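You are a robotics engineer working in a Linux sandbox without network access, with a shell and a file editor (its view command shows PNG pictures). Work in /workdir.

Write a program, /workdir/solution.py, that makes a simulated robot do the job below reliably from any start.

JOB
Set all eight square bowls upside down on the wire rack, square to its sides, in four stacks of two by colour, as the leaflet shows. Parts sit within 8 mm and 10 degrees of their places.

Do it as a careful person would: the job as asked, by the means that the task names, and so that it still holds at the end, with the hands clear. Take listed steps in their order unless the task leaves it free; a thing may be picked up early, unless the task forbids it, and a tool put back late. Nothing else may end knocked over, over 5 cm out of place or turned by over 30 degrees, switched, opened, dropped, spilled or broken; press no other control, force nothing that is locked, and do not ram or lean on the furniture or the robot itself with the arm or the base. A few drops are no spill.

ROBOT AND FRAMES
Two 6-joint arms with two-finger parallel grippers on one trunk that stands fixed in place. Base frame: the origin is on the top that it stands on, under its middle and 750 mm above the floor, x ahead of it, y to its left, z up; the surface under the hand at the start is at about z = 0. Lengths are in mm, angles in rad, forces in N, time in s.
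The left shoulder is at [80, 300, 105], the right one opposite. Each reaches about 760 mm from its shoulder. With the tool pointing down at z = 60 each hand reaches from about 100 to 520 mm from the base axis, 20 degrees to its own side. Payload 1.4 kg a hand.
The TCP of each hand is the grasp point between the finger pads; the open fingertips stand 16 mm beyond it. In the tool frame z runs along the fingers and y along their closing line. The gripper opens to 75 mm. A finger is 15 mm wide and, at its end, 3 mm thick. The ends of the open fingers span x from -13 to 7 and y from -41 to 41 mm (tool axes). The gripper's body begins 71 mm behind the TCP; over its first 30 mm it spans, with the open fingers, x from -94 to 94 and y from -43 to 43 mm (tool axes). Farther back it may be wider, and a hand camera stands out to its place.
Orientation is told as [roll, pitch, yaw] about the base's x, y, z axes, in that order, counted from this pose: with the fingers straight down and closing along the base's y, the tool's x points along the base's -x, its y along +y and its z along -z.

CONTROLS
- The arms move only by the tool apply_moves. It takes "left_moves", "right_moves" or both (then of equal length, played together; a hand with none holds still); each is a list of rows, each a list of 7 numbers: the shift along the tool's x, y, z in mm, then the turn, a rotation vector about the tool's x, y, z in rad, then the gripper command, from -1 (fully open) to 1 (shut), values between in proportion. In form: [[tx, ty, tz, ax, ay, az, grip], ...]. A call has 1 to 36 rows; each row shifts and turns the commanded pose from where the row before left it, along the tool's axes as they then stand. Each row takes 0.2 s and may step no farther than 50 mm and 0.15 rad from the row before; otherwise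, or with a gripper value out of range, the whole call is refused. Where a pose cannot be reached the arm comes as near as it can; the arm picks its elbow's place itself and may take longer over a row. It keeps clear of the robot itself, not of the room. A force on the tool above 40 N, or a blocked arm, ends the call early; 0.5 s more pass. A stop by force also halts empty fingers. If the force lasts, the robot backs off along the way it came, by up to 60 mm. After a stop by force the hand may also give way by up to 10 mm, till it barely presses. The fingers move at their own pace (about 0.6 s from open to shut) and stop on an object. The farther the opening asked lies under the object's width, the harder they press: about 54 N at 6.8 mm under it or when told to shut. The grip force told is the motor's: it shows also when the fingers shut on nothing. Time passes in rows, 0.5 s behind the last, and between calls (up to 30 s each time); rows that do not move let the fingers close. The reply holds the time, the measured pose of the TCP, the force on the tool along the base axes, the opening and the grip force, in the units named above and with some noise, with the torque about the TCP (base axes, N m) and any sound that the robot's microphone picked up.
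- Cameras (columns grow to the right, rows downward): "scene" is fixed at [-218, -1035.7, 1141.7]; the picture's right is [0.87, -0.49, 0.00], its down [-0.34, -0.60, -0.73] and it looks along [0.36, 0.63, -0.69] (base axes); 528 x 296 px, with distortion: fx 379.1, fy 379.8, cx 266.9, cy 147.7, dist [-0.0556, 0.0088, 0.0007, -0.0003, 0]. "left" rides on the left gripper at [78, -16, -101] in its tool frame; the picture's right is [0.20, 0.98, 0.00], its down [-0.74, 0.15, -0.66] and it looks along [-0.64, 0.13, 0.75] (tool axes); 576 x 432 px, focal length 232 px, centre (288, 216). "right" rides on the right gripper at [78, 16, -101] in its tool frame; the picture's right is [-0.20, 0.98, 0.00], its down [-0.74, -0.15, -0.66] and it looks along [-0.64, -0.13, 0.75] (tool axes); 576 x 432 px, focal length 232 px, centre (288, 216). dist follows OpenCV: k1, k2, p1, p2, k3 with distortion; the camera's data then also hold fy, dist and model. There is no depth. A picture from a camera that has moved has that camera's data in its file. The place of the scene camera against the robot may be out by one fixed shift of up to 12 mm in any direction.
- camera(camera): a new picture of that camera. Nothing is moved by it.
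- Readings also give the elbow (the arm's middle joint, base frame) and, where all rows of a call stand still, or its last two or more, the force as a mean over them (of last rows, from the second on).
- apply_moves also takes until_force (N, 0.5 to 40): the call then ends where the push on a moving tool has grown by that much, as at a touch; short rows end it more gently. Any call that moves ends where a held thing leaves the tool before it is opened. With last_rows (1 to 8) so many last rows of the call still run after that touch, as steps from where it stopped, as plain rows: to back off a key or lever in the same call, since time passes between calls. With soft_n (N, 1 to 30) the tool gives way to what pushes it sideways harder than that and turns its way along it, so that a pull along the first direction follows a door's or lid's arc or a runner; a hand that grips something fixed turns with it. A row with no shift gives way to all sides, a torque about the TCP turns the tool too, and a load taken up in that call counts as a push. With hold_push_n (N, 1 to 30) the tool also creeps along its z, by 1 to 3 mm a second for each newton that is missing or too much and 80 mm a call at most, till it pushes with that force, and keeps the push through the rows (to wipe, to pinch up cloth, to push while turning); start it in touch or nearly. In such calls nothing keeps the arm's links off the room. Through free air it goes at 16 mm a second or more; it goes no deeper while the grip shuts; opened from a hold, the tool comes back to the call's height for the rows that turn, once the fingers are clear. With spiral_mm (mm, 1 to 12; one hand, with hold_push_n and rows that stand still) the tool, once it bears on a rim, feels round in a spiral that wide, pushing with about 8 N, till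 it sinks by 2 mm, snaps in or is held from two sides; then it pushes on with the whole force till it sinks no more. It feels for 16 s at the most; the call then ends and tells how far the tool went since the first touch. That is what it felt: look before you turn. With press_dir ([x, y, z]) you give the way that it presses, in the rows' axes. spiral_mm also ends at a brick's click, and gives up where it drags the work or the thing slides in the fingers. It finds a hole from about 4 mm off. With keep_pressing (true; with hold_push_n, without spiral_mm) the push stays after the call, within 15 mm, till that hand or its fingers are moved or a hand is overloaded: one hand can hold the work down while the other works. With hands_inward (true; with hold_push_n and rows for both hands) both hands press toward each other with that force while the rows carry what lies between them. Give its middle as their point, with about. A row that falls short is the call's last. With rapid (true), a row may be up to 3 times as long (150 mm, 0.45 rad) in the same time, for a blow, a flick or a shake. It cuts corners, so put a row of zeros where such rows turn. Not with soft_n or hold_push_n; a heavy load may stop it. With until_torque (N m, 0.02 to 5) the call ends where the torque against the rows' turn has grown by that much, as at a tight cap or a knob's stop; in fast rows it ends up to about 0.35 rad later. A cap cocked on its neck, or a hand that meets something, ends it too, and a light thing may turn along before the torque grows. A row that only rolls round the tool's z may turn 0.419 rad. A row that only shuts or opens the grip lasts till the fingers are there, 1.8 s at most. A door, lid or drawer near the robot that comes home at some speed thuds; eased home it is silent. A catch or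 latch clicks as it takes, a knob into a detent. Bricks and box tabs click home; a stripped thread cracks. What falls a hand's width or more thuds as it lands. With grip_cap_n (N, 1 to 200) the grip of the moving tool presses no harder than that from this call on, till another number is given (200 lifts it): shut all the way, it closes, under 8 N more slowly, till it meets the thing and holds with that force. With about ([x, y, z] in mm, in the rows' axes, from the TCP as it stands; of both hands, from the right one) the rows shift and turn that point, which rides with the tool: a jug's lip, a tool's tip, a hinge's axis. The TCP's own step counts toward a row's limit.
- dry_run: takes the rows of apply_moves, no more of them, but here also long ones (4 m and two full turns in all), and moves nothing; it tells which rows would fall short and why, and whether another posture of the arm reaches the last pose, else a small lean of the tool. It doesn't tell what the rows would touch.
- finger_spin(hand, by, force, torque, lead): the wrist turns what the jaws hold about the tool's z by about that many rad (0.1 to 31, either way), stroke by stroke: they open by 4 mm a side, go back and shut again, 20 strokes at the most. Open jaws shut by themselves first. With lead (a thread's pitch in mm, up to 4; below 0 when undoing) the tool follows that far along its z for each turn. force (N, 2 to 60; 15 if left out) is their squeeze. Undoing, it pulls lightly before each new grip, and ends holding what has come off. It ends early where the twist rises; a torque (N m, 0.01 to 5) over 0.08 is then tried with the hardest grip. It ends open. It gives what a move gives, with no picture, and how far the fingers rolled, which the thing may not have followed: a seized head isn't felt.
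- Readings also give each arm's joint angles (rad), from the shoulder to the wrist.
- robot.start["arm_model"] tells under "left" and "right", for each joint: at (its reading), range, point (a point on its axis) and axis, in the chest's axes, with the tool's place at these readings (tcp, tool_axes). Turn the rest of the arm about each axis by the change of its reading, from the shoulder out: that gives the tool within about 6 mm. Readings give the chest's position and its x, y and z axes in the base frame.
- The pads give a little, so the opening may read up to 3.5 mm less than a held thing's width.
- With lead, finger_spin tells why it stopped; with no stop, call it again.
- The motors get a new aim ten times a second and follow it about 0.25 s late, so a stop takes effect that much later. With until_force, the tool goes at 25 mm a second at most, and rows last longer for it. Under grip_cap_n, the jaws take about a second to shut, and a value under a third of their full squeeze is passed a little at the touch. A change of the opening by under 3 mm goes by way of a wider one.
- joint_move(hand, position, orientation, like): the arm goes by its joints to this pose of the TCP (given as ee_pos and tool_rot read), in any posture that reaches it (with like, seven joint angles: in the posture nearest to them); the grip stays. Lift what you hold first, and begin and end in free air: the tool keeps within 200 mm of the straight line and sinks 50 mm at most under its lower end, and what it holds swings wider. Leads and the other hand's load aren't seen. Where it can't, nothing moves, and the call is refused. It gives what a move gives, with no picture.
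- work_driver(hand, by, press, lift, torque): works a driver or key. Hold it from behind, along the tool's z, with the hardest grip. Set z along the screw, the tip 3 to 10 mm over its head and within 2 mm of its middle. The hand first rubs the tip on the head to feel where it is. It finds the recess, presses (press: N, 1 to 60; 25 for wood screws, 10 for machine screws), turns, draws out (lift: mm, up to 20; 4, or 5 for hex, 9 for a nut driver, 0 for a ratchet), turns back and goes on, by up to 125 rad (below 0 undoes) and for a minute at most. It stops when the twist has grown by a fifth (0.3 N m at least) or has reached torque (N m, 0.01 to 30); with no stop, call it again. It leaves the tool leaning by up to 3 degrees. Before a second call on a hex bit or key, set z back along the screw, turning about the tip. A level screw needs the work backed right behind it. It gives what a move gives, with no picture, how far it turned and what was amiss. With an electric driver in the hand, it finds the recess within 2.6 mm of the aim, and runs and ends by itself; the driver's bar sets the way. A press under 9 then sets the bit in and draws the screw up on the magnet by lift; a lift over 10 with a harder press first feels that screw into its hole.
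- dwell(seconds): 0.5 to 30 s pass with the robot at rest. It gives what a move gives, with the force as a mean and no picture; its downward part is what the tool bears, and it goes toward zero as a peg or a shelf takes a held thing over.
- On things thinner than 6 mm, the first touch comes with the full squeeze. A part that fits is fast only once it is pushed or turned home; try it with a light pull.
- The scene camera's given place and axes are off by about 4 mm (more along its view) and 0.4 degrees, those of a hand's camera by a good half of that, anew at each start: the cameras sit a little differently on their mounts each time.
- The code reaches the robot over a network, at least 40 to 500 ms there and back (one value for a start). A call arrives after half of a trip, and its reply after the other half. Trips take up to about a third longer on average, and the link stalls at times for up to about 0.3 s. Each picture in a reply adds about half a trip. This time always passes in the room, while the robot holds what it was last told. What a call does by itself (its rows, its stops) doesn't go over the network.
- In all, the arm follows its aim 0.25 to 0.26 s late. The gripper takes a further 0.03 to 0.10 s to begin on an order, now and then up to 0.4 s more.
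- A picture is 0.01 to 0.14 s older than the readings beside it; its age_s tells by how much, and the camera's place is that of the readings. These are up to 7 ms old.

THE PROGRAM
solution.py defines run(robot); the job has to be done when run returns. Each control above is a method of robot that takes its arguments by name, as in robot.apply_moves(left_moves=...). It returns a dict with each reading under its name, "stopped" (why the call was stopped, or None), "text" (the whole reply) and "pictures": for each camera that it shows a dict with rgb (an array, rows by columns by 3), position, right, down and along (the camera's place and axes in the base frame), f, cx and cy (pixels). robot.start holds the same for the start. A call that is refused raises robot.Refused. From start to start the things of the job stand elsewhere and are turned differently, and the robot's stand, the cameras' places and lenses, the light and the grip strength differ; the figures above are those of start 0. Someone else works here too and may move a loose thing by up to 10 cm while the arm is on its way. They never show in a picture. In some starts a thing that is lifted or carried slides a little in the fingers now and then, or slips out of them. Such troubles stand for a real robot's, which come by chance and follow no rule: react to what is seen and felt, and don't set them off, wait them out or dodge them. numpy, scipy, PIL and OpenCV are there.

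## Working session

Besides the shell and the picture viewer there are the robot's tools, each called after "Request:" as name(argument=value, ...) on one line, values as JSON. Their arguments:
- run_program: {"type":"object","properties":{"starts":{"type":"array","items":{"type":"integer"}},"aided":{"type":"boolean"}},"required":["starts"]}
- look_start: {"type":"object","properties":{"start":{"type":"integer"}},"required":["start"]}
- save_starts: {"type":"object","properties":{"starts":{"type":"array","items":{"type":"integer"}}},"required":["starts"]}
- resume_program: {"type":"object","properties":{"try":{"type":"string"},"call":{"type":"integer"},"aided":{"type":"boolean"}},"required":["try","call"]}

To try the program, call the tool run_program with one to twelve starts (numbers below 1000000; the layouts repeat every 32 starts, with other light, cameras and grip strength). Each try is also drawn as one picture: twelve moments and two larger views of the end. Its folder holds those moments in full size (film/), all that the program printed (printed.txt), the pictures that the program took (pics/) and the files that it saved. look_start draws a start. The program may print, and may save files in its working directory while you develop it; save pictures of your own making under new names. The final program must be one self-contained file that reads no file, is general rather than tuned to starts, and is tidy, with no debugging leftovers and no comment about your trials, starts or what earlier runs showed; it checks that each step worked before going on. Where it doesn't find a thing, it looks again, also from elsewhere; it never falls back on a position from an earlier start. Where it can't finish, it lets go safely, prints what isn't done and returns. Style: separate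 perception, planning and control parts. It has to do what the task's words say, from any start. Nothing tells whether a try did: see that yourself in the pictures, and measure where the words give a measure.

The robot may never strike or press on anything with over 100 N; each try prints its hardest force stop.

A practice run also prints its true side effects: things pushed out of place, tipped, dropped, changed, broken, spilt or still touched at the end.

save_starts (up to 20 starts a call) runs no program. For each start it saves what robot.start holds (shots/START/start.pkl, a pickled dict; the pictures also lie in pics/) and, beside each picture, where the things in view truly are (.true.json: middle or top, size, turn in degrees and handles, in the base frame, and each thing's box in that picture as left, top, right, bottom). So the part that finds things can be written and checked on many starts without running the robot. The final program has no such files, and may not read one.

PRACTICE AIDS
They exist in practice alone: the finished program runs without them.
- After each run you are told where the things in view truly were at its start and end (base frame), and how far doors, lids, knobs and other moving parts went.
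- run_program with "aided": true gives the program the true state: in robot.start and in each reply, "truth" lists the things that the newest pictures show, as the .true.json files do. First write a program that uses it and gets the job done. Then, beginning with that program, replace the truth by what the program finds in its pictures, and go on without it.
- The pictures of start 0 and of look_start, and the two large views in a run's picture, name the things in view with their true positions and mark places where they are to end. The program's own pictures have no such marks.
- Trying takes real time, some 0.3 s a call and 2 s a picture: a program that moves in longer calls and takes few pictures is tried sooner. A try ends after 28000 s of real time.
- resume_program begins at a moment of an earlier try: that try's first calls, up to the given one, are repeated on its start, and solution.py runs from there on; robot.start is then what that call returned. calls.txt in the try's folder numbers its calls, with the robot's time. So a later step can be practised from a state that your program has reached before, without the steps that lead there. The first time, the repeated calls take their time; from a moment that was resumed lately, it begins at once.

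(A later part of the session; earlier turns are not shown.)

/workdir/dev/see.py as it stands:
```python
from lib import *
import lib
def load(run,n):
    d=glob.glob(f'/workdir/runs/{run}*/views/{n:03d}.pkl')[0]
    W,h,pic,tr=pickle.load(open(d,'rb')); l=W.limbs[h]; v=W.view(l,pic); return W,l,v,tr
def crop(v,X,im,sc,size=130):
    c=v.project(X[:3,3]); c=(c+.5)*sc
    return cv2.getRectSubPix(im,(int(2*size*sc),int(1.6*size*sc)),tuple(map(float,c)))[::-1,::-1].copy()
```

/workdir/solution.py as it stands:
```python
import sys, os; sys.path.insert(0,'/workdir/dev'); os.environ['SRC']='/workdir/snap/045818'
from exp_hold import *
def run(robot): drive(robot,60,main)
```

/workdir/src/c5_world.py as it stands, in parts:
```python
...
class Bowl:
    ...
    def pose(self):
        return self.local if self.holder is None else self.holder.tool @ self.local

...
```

```bash
cd /workdir; for d in runs/019*; do echo; echo $d $(stat -c %y $d/solution.py | cut -c12-19); cat $d/hold.txt; done
```

```text
runs/019_start0 05:37:41

base f52 73.1: 73.0 73.0 72.4 72.4 72.7 72.7 72.7 72.6 72.6 72.6 72.6 72.6 72.6 72.3 the right arm stopped short: stopped in row 19 (right hand): the held thing left the tool; the commanded pose is now the measured one
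runs/019_start1 05:37:42

pinch f60 2.4: 2.4 2.4 [-0.4 -0.2  1.2  3.3  0.8  2.2]
 2.4 2.4 [-0.1 -0.1  0.8  3.   1.   1.9]
 2.4 2.4 [ 0.  -0.2  0.6  2.8  0.9  1.9]
 2.4 2.4 [ 0.3 -0.1  0.3  2.7  1.1  1.8]
 2.4 2.4 [ 0.4 -0.1  0.4  2.8  1.1  1.8]
 2.4 2.4 [ 0.4 -0.1  0.9  3.1  1.   2. ]
 2.4 2.4 [ 0.5 -0.1  0.9  3.1  1.1  1.9]
 2.4 2.4 [ 0.6 -0.1  0.9  3.1  1.1  1.9]
 t296.9 f60 [ 0.5 -0.2  1.1  3.2  1.1  2. ]
weak f10 3.2: 2.9 3.2 [ 0.6 -0.1  1.1  3.5  1.3  1.9]
 3.3 2.9 [-0.5  0.1 -2.   2.6 -2.8  1. ]
 2.9 2.9 [-1.6  0.2 -2.9  2.9 -5.3  1.1]
 2.9 2.9 [-1.8  0.1 -2.5  3.2 -5.2  1.4]
 t382.9 f10 [-1.8  0.1 -2.5  3.3 -5.1  1.4]
runs/019_start3 05:35:15

pinch f50 2.2: 2.2 2.2 [-0.1 -0.3  0.5  1.4  2.   1.3]
 2.2 2.2 [-0.2 -0.4  0.9  1.3  5.2  1.3]
 2.2 2.2 [ 0.3 -0.3 -2.2 -0.1  8.6  0.1]
 2.2 2.2 [ 0.3 -0.3 -2.6 -0.2  8.6 -0. ]
 2.2 2.2 [ 0.2 -0.3 -2.5 -0.2  8.8  0. ]
 2.2 2.2 [ 0.1 -0.4 -2.7 -0.2  8.4  0. ]
 2.2 2.2 [ 0.2 -0.4 -2.8 -0.3  8.5 -0. ]
 2.2 2.2 [ 0.2 -0.3 -2.7 -0.2  8.5  0. ]
 t268.1 f50 [ 0.2 -0.4 -2.7 -0.2  8.5 -0. ]
weak f11 2.9: 2.9 2.9 [ 0.3 -0.3 -3.  -0.5  8.5  0.1]
 2.9 2.9 [-2.6 -0.4 -5.2 -0.2 10.4  0.4]
 2.9 2.9 [-2.6 -0.4 -5.2 -0.3 10.4  0.5]
 2.8 2.8 [-6.  -0.2 -5.6  1.7  5.3  2. ]
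 t346.8 f10 [-6.  -0.3 -5.8  1.6  5.3  2. ]
runs/019_start4 05:35:12

base f53 72.7: 71.4 the right arm stopped short: stopped in row 5 (right hand): the held thing left the tool; the commanded pose is now the measured one
runs/019_start5 05:35:17

base f51 72.7: 72.7 72.4 72.3 72.3 72.0 72.0 71.9 71.9 71.9 71.9 71.7 71.7 71.7 71.6 71.6 71.6 t331.5 f46 [-4.3 -0.2  0.8 -1.1 -1.  -0.2]
runs/019_start9 05:35:16

base f55 73.0: 72.1 72.1 the right arm stopped short: stopped in row 21 (right hand): the held thing left the tool; the commanded pose is now the measured one
```

```bash
cd /workdir
cat > dev/jumps.py <<'E'
from see import *
for run in sys.argv[1:]:
  for d in sorted(glob.glob(f'/workdir/runs/{run}*')):
    print(d[-10:]); known=[]
    for p in sorted(glob.glob(d+'/views/*.pkl')):
        W,h,pic,tr=pickle.load(open(p,'rb')); n=int(p[-8:-4].strip('/'))
        held=[b.pose[:3,3] for b in W.bowls if b.holder]
        for t in tr:
            c=np.array(t['centre'])
            if any(np.linalg.norm(c-x)<30 for x in held): continue
            if not any(np.linalg.norm(c-k)<3 for k in known):
                known.append(c)
                if n>40: print(f"  {n} {t['name'][-4:]} {c.astype(int).tolist()} y{t['yaw']:.0f} t{t['tilt']}",end=';')
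    print()
E
cd dev; python jumps.py 016
```

```text
016_start1
  77 bowl [432, -40, 171] y0 t180;  122 bowl [432, 77, 171] y90 t180;  171 bowl [334, -40, 171] y-179 t180;  216 bowl [334, 78, 171] y0 t180;  242 bowl [172, 1, 22] y152 t0;  282 bowl [433, -37, 171] y0 t180;  282 bowl [433, -37, 181] y90 t180;  315 bowl [151, -76, 22] y36 t0;  356 bowl [434, 75, 181] y1 t180;  383 bowl [95, 127, 22] y-26 t0;  429 bowl [334, -39, 182] y91 t178;  442 bowl [433, -34, 171] y0 t180;  442 bowl [433, -34, 181] y90 t180;  534 bowl [149, -81, 22] y-147 t0;  754 bowl [289, 367, 22] y179 t180;  838 bowl [615, 169, -728] y68 t180;
016_start2
  84 bowl [432, -91, 171] y87 t180;  137 bowl [432, 26, 171] y-90 t180;  174 bowl [28, 145, 22] y-134 t0;  250 bowl [333, -91, 171] y90 t180;  306 bowl [337, 27, 171] y180 t180;  334 bowl [160, 106, 22] y-101 t0;  387 bowl [431, -90, 181] y178 t179;  418 bowl [282, 238, 22] y-167 t0;  468 bowl [433, 26, 181] y179 t180;  491 bowl [186, 181, 22] y114 t0;  538 bowl [334, -90, 181] y90 t180;  592 bowl [339, 27, 181] y-92 t180;
016_start3
  72 bowl [388, 47, 171] y23 t0;  1002 bowl [336, 26, 171] y0 t180;  1002 bowl [433, 26, 181] y178 t180;  1002 bowl [433, 26, 171] y-92 t180;  1002 bowl [334, -79, 171] y-87 t180;  1002 bowl [359, -163, 185] y73 t160;  1002 bowl [428, -91, 171] y-1 t180;  1002 bowl [428, -91, 181] y89 t180;  120 bowl [432, -91, 171] y-1 t180;  173 bowl [432, 30, 171] y-89 t180;  222 bowl [334, -90, 171] y-90 t180;  232 bowl [450, -327, 22] y174 t0;  285 bowl [334, 20, 171] y1 t180;  343 bowl [149, 77, 22] y-179 t0;  491 bowl [167, -121, 22] y-159 t0;  895 bowl [120, 128, 22] y93 t0;  943 bowl [334, -85, 171] y-87 t180;  943 bowl [332, -85, 183] y93 t176;
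```

```bash
cd /workdir; for s in 1 3; do echo S$s; grep -E "==|PRINT|!!" runs/016_start$s/trace.txt | grep -vE "recover|stopped short" | sed 's/apply_moves None//; s/; the commanded pose.*//; s/hand out of reach, approached as far as the arm can//' | awk '{$2=""; print}' | cut -c1-160 | tr '\n' ';' | sed 's/ == / /g'; echo; done
```

```text
S1
21  search;33  take blue;46  hand_over left blue;60  stack right blue;79  take pink;94  hand_over right pink;108  stack left pink;124  take green;138  hand_over left green;155  stack right green;173  take yellow;187  hand_over right yellow;200  stack left yellow;218  take blue;231  set_down right blue;242  take blue;253  hand_over left blue;266  stack right blue;284  take blue;287  PRINT the blue bowl is not seen where it was;288  inspect;292  take pink;301  set_down left pink;310  !! ["left : row 1 (row 1: the arm can't take that pose from this posture; short by 0.0 mm and 0.052 rad)"];310  PRINT the pink bowl has left the fingers;312  search;315  take pink;329  hand_over right pink;342  stack left pink;358  take green;372  set_down right green;383  take green;396  hand_over left green;410  stack right green;431  search;507  take yellow;519  set_down left yellow;528  !! ["left : row 1 (row 1: the arm can't take that pose from this posture; short by 0.0 mm and 0.087 rad)"];528  PRINT the yellow bowl has left the fingers;530  search;575  !! ["right : row 17 (row 17: the arm would meet the robot's body; short by 7.0 mm and 0.105 rad)"];575  search;612  PRINT the right arm did not follow;612  search;698  inspect;702  take green;705  PRINT the green bowl is not seen where it was;706  inspect;710  take yellow;723  hand_over right yellow;737  stack left yellow;747  PRINT the bowls on the rack have moved;748  set_down left yellow;750  !!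 apply_moves stopped in row 27 (left hand): the held thing left the tool;750  PRINT the yellow bowl has left the fingers;752  search;821  take yellow;830  stack left yellow;833  !! apply_moves stopped in row 16 (left hand): the held thing left the tool;833  PRINT the yellow bowl has left the fingers;834  !! joint_move None ['heard: thud, thud'];835  search;908  inspect;914  PRINT not done: the lower blue bowl is not in its place;914  PRINT not done: the upper blue bowl is not in its place;914  PRINT not done: the upper yellow bowl is not in its place;
S3
22  search;36  take blue;51  hand_over left blue;65  stack right blue;67  !! apply_moves stopped in row 12 (right hand): the held thing left the tool;67  PRINT the blue bowl has left the fingers;69  search;75  inspect;79  take blue;91  hand_over left blue;104  stack right blue;122  take pink;136  hand_over right pink;153  stack left pink;175  take green;193  hand_over left green;206  stack right green;224  take yellow;232  PRINT the yellow bowl is not seen where it was;233  search;239  take yellow;249  hand_over right yellow;267  stack left yellow;279  !! apply_moves stopped in row 5 (left hand): the held thing left the tool;279  PRINT the yellow bowl has left the fingers;282  search;285  inspect;289  take yellow;301  stack left yellow;320  take blue;336  set_down right blue;338  PRINT the blue bowl has slipped;338  PRINT the blue bowl has left the fingers;340  search;343  take blue;352  hand_over left blue;366  stack right blue;388  search;466  take pink;476  set_down left pink;485  !! ["left : row 1 (row 1: the arm can't take that pose from this posture; short by 0.0 mm and 0.07 rad)"];485  PRINT the pink bowl has left the fingers;487  search;561  inspect;565  take blue;568  PRINT the blue bowl is not seen where it was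;569  inspect;573  take blue;576  PRINT the blue bowl is not seen where it was;577  search;644  search;718  inspect;722  take blue;731  PRINT the blue bowl is not seen where it was;732  search;815  take pink;830  hand_over right pink;846  stack left pink;868  take green;884  set_down right green;895  take green;910  hand_over left green;925  stack right green;945  take green;955  set_down right green;956  !! apply_moves stopped in row 6 (right hand): the held thing left the tool;956  PRINT the green bowl has left the fingers;958  search;1025  inspect;1029  take green;1032  PRINT the green bowl is not seen where it was;1033  inspect;1037  take green;1040  PRINT the green bowl is not seen where it was;1041  search;1126  inspect;1132  PRINT not done: the lower blue bowl is not in its place;1132  PRINT not done: the lower green bowl is not in its place;1132  PRINT not done: the upper blue bowl is not in its place;1132  PRINT not done: the upper green bowl is not in its place;1132  PRINT not done: the upper yellow bowl is not in its place;
```

```bash
cd /workdir; ls; wc -l src/*.py
```

```text
dev
old
pics
runs
shots
snap
solution.py
src
start0
   85 src/a_geometry.py
   51 src/b1_things.py
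  133 src/b2_robot.py
  116 src/c1_view.py
   38 src/c2_fingers.py
   82 src/c3_bowls.py
  104 src/c4_rack.py
  304 src/c5_world.py
  117 src/e1_space.py
  271 src/e2_plans.py
   99 src/g1_arm.py
  285 src/g2_job.py
 1685 total
```

```bash
cd /workdir; cat src/a_geometry.py src/b1_things.py src/b2_robot.py
```

```text
"""Sets eight square bowls upside down on the wire rack, in four stacks of two by colour.

One hand pinches a bowl's wall and turns it over. The other takes it by its base and sets it on
the rack, while the first one watches. Lengths are in mm and angles in rad.
"""
import copy
import itertools

import cv2
import numpy as np
from scipy import ndimage
from scipy.spatial.transform import Rotation


class Setback(Exception):
    """A step did not go as planned; what is seen and felt decides how to go on."""


class NoWay(Setback):
    """No free posture or path was found, and nothing has moved."""


# ----------------------------------------------------------------------------
# Geometry: a pose is a 4x4 matrix, a doubt the covariance of a small step of it
# ----------------------------------------------------------------------------

def frame(rot=np.eye(3), pos=(0, 0, 0)):
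    pose = np.zeros(np.broadcast_shapes(np.shape(rot)[:-2], np.shape(pos)[:-1]) + (4, 4))
    pose[..., :3, :3], pose[..., :3, 3], pose[..., 3, 3] = rot, pos, 1
    return pose


def shift(x=0.0, y=0.0, z=0.0):
    return frame(pos=np.stack(np.broadcast_arrays(x, y, z), -1))


def turn(x=0.0, y=0.0, z=0.0):
    return frame(Rotation.from_rotvec(np.stack(np.broadcast_arrays(x, y, z), -1)).as_matrix())


def inverse(pose):
    back = np.swapaxes(pose[..., :3, :3], -1, -2)
    return frame(back, -(back @ pose[..., :3, 3:])[..., 0])


def carry(pose, points):
    return np.asarray(points, float) @ pose[:3, :3].T + pose[:3, 3]


def step_between(a, b):
    """Shift and rotation vector, along the axes of a, that lead from a to b."""
    delta = inverse(a) @ b
    return np.concatenate([delta[..., :3, 3], Rotation.from_matrix(delta[..., :3, :3]).as_rotvec()], -1)


def stepped(pose, step):
    return pose @ frame(Rotation.from_rotvec(step[..., 3:]).as_matrix(), step[..., :3])


def apart(a, b):
    """Distance in mm and angle in degrees between poses."""
    step = step_between(a, b)
    return np.linalg.norm(step[..., :3], axis=-1), np.degrees(np.linalg.norm(step[..., 3:], axis=-1))


def unit(vectors):
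    vectors = np.asarray(vectors, float)
    return vectors / np.maximum(np.linalg.norm(vectors, axis=-1, keepdims=True), 1e-9)


def lattice(*axes):
    return np.array(list(itertools.product(*axes)), float)


def doubt(mm, degrees):
    """The doubt of a pose that is known to about so many mm and degrees."""
    return np.diag(np.r_[np.broadcast_to(mm, 3), np.radians(np.broadcast_to(degrees, 3))] ** 2)


def handed_on(frame_doubt, pose):
    """What the doubt of a frame means for a body at that pose in it."""
    back = inverse(pose)
    rot, cross = back[:3, :3], np.cross(back[:3, 3], back[:3, :3].T).T
    lever = np.block([[rot, cross], [np.zeros((3, 3)), rot]])
    return lever @ frame_doubt @ lever.T
# ----------------------------------------------------------------------------
# The things of the job
# ----------------------------------------------------------------------------

COLOURS = {"pink": (0.42, 0.01), "yellow": (0.49, 0.38), "green": (-0.02, 0.68), "blue": (-0.42, -0.2)}
BOWL_HEIGHT = 44.0
NESTING = 10.0
# Height over the foot, half width and squareness of the outer wall.
BOWL_PROFILE = np.array([(-0.3, 25, 5.2), (2, 26.6, 4.6), (3.5, 29.7, 4.4), (6, 33.0, 4.15), (9, 35.6, 3.8),
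                         (13, 38.2, 3.45), (18, 40.5, 3.1), (25, 42.8, 3.0), (34, 45.1, 2.95), (42.4, 46.8, 2.82)])
UPSIDE_DOWN = turn(x=np.pi)
QUARTERS = turn(z=np.arange(4) * np.pi / 2)

# The rack's frame lies on the table under its middle, with y along the wires.
RACK_BARS = np.array([
    (-105.5, 153.8, 160.2, 105.5, 165, 171), (-105.5, -165, 160.2, 105.5, -153.8, 171),
    (96.2, -154, 145.2, 103.8, 154, 152.6), (-104, -154, 144.9, -96.6, 154, 152.1),
    (94.8, 153, 5, 105.5, 164, 160), (94.5, -165.3, 5, 105.5, -154.2, 160),
    (-105.5, 153, 5, -95, 164.3, 160), (-105.5, -165.3, 5, -94.8, -154.2, 160)]).reshape(-1, 2, 3)
RACK_HALF = np.array([105.5, 165.0])
WIRE_PITCH, WIRE_RADIUS, WIRE_HEIGHT = 16.57, 1.4, 148.0
RACK_WIRES = np.array([((x, -145, WIRE_HEIGHT), (x, 152, WIRE_HEIGHT)) for x in 78.8 - WIRE_PITCH * np.arange(11)]
                      + [((-95, y, 145.3), (95, y, 145.3)) for y in (137, -44.7, -133.9)])
DECK = WIRE_HEIGHT + WIRE_RADIUS

# The leaflet: where the stacks stand on the rack, and the order of colours and layers.
STACKS = {"blue": (48, -55), "pink": (48, 63), "green": (-48, -55), "yellow": (-48, 63)}
ORDER = [(colour, layer) for layer in (0, 1) for colour in STACKS]


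def bowl_shape(count=64):
    """Points all over a bowl's outer wall. Its frame lies in its middle, with z toward its mouth."""
    angles = np.arange(count) * 2 * np.pi / count
    height, half, power = BOWL_PROFILE.T[..., None]
    radius = half / (np.abs(np.cos(angles)) ** power + np.abs(np.sin(angles)) ** power) ** (1 / power)
    points = np.stack([radius * np.cos(angles), radius * np.sin(angles), height + 0 * angles - BOWL_HEIGHT / 2], -1)
    return points.reshape(-1, 3)


BOWL_SHAPE = bowl_shape()


def resting(x, y, support, yaw, mouth_up):
    """The pose of a bowl that lies flat at that height."""
    return shift(x, y, support + BOWL_HEIGHT / 2) @ turn(z=yaw) @ (np.eye(4) if mouth_up else UPSIDE_DOWN)


def alike(pose, model):
    """Of a bowl's four like poses, the one nearest to a model."""
    poses = pose @ QUARTERS
    return poses[np.argmin(apart(model, poses)[1])]
# ----------------------------------------------------------------------------
# The robot's shape and kinematics
# ----------------------------------------------------------------------------

HANDS = ("left", "right")
OTHER = {"left": "right", "right": "left"}
TOOL_DOWN = np.diag([-1.0, 1.0, -1.0])
WIDE_OPEN = 75.0
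# Along the tool's z: a finger's far and near edge in x, and its thickness.
FINGER = np.array([(14.6, -7.1, 5.85, 2.5), (9.9, -11.0, 5.93, 3.36), (-0.1, -19.2, 6.1, 4.98),
                   (-13.1, -29.9, 6.3, 7.21), (-28.1, -42.2, 6.56, 13.24), (-43.1, -54.5, 6.8, 19.26),
                   (-57.0, -66.0, 7.0, 27.0), (-72.0, -75.0, -6.0, 26.0)])
GRIPPER_BODY = lattice((-80, -12), (-50, 50), (-68, -100))
ARM_BALLS = 10


def finger_corners(opening, side, heights):
    """Corners of a finger's sections in the tool frame: inner far, inner near, outer near, outer far."""
    far, near, thick = (np.interp(-np.asarray(heights), -FINGER[:, 0], FINGER[:, k]) for k in (1, 2, 3))
    inner = side * (opening / 2 + 0.029 * (FINGER[0, 0] - heights))
    outer = side * (opening / 2 + thick)
    return np.stack([np.c_[x, y, heights] for x, y in ((far, inner), (near, inner), (near, outer), (far, outer))], 1)


def hand_bodies(opening):
    """The hand as convex bodies in the tool frame."""
    bodies = [GRIPPER_BODY]
    for side in (1, -1):
        corners = finger_corners(opening, side, FINGER[:, 0])
        bodies += [corners[a:b].reshape(-1, 3) for a, b in ((0, 4), (3, 8))]
    return bodies


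def wrist_balls(hand):
    """Balls (x, y, z, radius) that cover a hand's motor and camera, in its tool frame."""
    side = -1 if hand == "left" else 1
    return np.array([(-44, 0, -118, 32), (-44, 0, -150, 32), (88, 18 * side, -112, 20)]
                    + [(x, 0.2 * x * side, -114, 11) for x in (0, 20, 40, 60)])


def hand_balls(hand, opening):
    """Balls that cover a whole hand."""
    balls = [(x, y, -86, 27) for x in (-68, -20) for y in (-22, 22)]
    for x, out, z, radius in ((0, 1, 11, 6), (-8, 2, 5, 7), (0, 2, -2, 7), (-17, 3, -8, 8), (-2, 3, -15, 9),
                              (-27, 5, -20, 9), (-3, 7, -31, 11), (-22, 7, -33, 12), (-40, 8, -37, 12),
                              (-7, 12, -54, 16), (-32, 12, -56, 16), (-55, 12, -56, 16)):
        balls += [(x, way * (opening / 2 + out), z, radius) for way in (1, -1)]
    return np.vstack([wrist_balls(hand), balls])


class Kinematics:
    """One arm, with the joints: swing, shoulder, elbow, wrist pitch, wrist yaw, roll."""

    def __init__(self, start, hand):
        model = start["arm_model"][hand]
        used = [0, 1, 3, 4, 5, 6]
        chest = np.array(start["chest position"]).round()
        points = np.array(model["point"])[used] + chest
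        axes = unit(np.array(model["axis"])[used])
        reads, ranges = np.array(model["at"])[used], np.array(model["range"])[used]
        tool = frame(np.array(model["tool_axes"]).T, np.array(model["tcp"]) + chest)
        wrist = points[5] + axes[5] * ((points[4] - points[5]) @ axes[5])
        self.base = np.r_[points[0, :2], points[1, 2]]
        self.reach = np.linalg.norm(points[1, :2] - points[0, :2])
        self.upper = np.linalg.norm(points[2] - points[1])
        self.fore = np.linalg.norm(points[3] - points[2])
        self.neck = np.linalg.norm(wrist - points[3])
        self.offsets, self.stand = np.zeros(6), shift(*self.base)
        self.tip = shift(*(carry(inverse(tool), wrist) * [-1, 0, -1]))
        sense = np.sign([axes[0, 2], 1, 1, 1, -axes[4] @ tool[:3, 0], axes[5] @ tool[:3, 2]])
        ends = self.joints(tool)[:, None] + sense[:, None] * (ranges - reads[:, None])
        self.low, self.high = ends.min(axis=1), ends.max(axis=1)
        self.low[2] = max(self.low[2], 0.15)

    def corrected(self, errors):
        """The same arm with offsets of its joints, a step of its stand and a step of its tool."""
        arm = copy.copy(self)
        arm.offsets, arm.stand, arm.tip = errors[:6], stepped(self.stand, errors[6:12]), stepped(self.tip, errors[12:])
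        return arm

    def joints(self, poses):
        """Joint angles for tool poses; NaN where the arm is too short."""
        poses = inverse(self.stand) @ poses @ inverse(self.tip)
        rot, wrist = poses[..., :3, :3], poses[..., :3, 3]
        swing = np.arctan2(wrist[..., 1], wrist[..., 0])
        out = np.stack([np.cos(swing), np.sin(swing), 0 * swing], -1)
        side = np.stack([-np.sin(swing), np.cos(swing), 0 * swing], -1)
        along = rot[..., 2]
        yaw = np.arcsin(np.clip((along * side).sum(-1), -1, 1))
        pitch = (np.arctan2((along * out).sum(-1), along[..., 2]) + np.pi / 2) % (2 * np.pi) - np.pi / 2
        hinge = np.cos(pitch)[..., None] * out - np.sin(pitch)[..., None] * np.array([0, 0, 1.0])
        roll = np.arctan2(-(rot[..., 1] * hinge).sum(-1), (rot[..., 0] * hinge).sum(-1))
        r = np.hypot(wrist[..., 0], wrist[..., 1]) - self.reach - self.neck * np.sin(pitch)
        z = wrist[..., 2] - self.neck * np.cos(pitch)
        bend = (r * r + z * z - self.upper ** 2 - self.fore ** 2) / (2 * self.upper * self.fore)
        elbow = np.where(np.abs(bend) <= 1, np.arccos(np.clip(bend, -1, 1)), np.nan)
        shoulder = np.arctan2(r, z) - np.arctan2(self.fore * np.sin(elbow), self.upper + self.fore * np.cos(elbow))
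        return np.stack([swing, shoulder, elbow, pitch - shoulder - elbow, yaw, roll], -1) - self.offsets

    def chain(self, joints):
        """Shoulder, elbow, knuckle and wrist points, the wrist yaw's axis and the tool's pose."""
        swing, shoulder, elbow, pitch, yaw, roll = np.moveaxis(joints + self.offsets, -1, 0)[..., None]
        ahead, left, up, origin = self.stand[:3].T
        out, side = np.cos(swing) * ahead + np.sin(swing) * left, np.cos(swing) * left - np.sin(swing) * ahead

        def leaning(angle):
            return np.sin(angle) * out + np.cos(angle) * up

        pitch = shoulder + elbow + pitch
        points = [origin + self.reach * out]
        for length, angle in ((self.upper, shoulder), (self.fore, shoulder + elbow), (self.neck, pitch)):
            points.append(points[-1] + length * leaning(angle))
        hinge = leaning(pitch + np.pi / 2)
        along = np.cos(yaw) * leaning(pitch) + np.sin(yaw) * side
        x_axis = np.cos(roll) * hinge + np.sin(roll) * np.cross(along, hinge)
        return points, hinge, frame(np.stack([x_axis, np.cross(along, x_axis), along], -1), points[-1]) @ self.tip

    def pose(self, joints):
        return self.chain(joints)[2]

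    def slack(self, joints):
        """The least distance of any joint from an end of its range."""
        return np.nan_to_num(np.minimum(joints - self.low, self.high - joints).min(-1), nan=-1.0)

    def balls(self, joints, on_hand):
        """Middles and radii of balls that cover the arm and what its hand bears, for any number of postures."""
        (shoulder, elbow, knuckle, wrist), hinge, poses = self.chain(joints)
        spots = [(shoulder + (elbow - shoulder) * t, 46) for t in (0.5, 0.75)]
        spots += [(elbow + (knuckle - elbow) * t, r) for t, r in ((0, 60), (0.25, 66), (0.5, 56), (0.75, 46), (1, 42))]
        spots += [(wrist - 48 * hinge, 38), (0.5 * (wrist + knuckle) - 25 * hinge, 36), (wrist, 34)]
        hand = on_hand[:, :3] @ np.swapaxes(poses[..., :3, :3], -1, -2) + poses[..., None, :3, 3]
        middles = np.concatenate([np.stack([spot for spot, _ in spots], -2), hand], -2)
        return middles, np.r_[[radius for _, radius in spots], on_hand[:, 3]]
```

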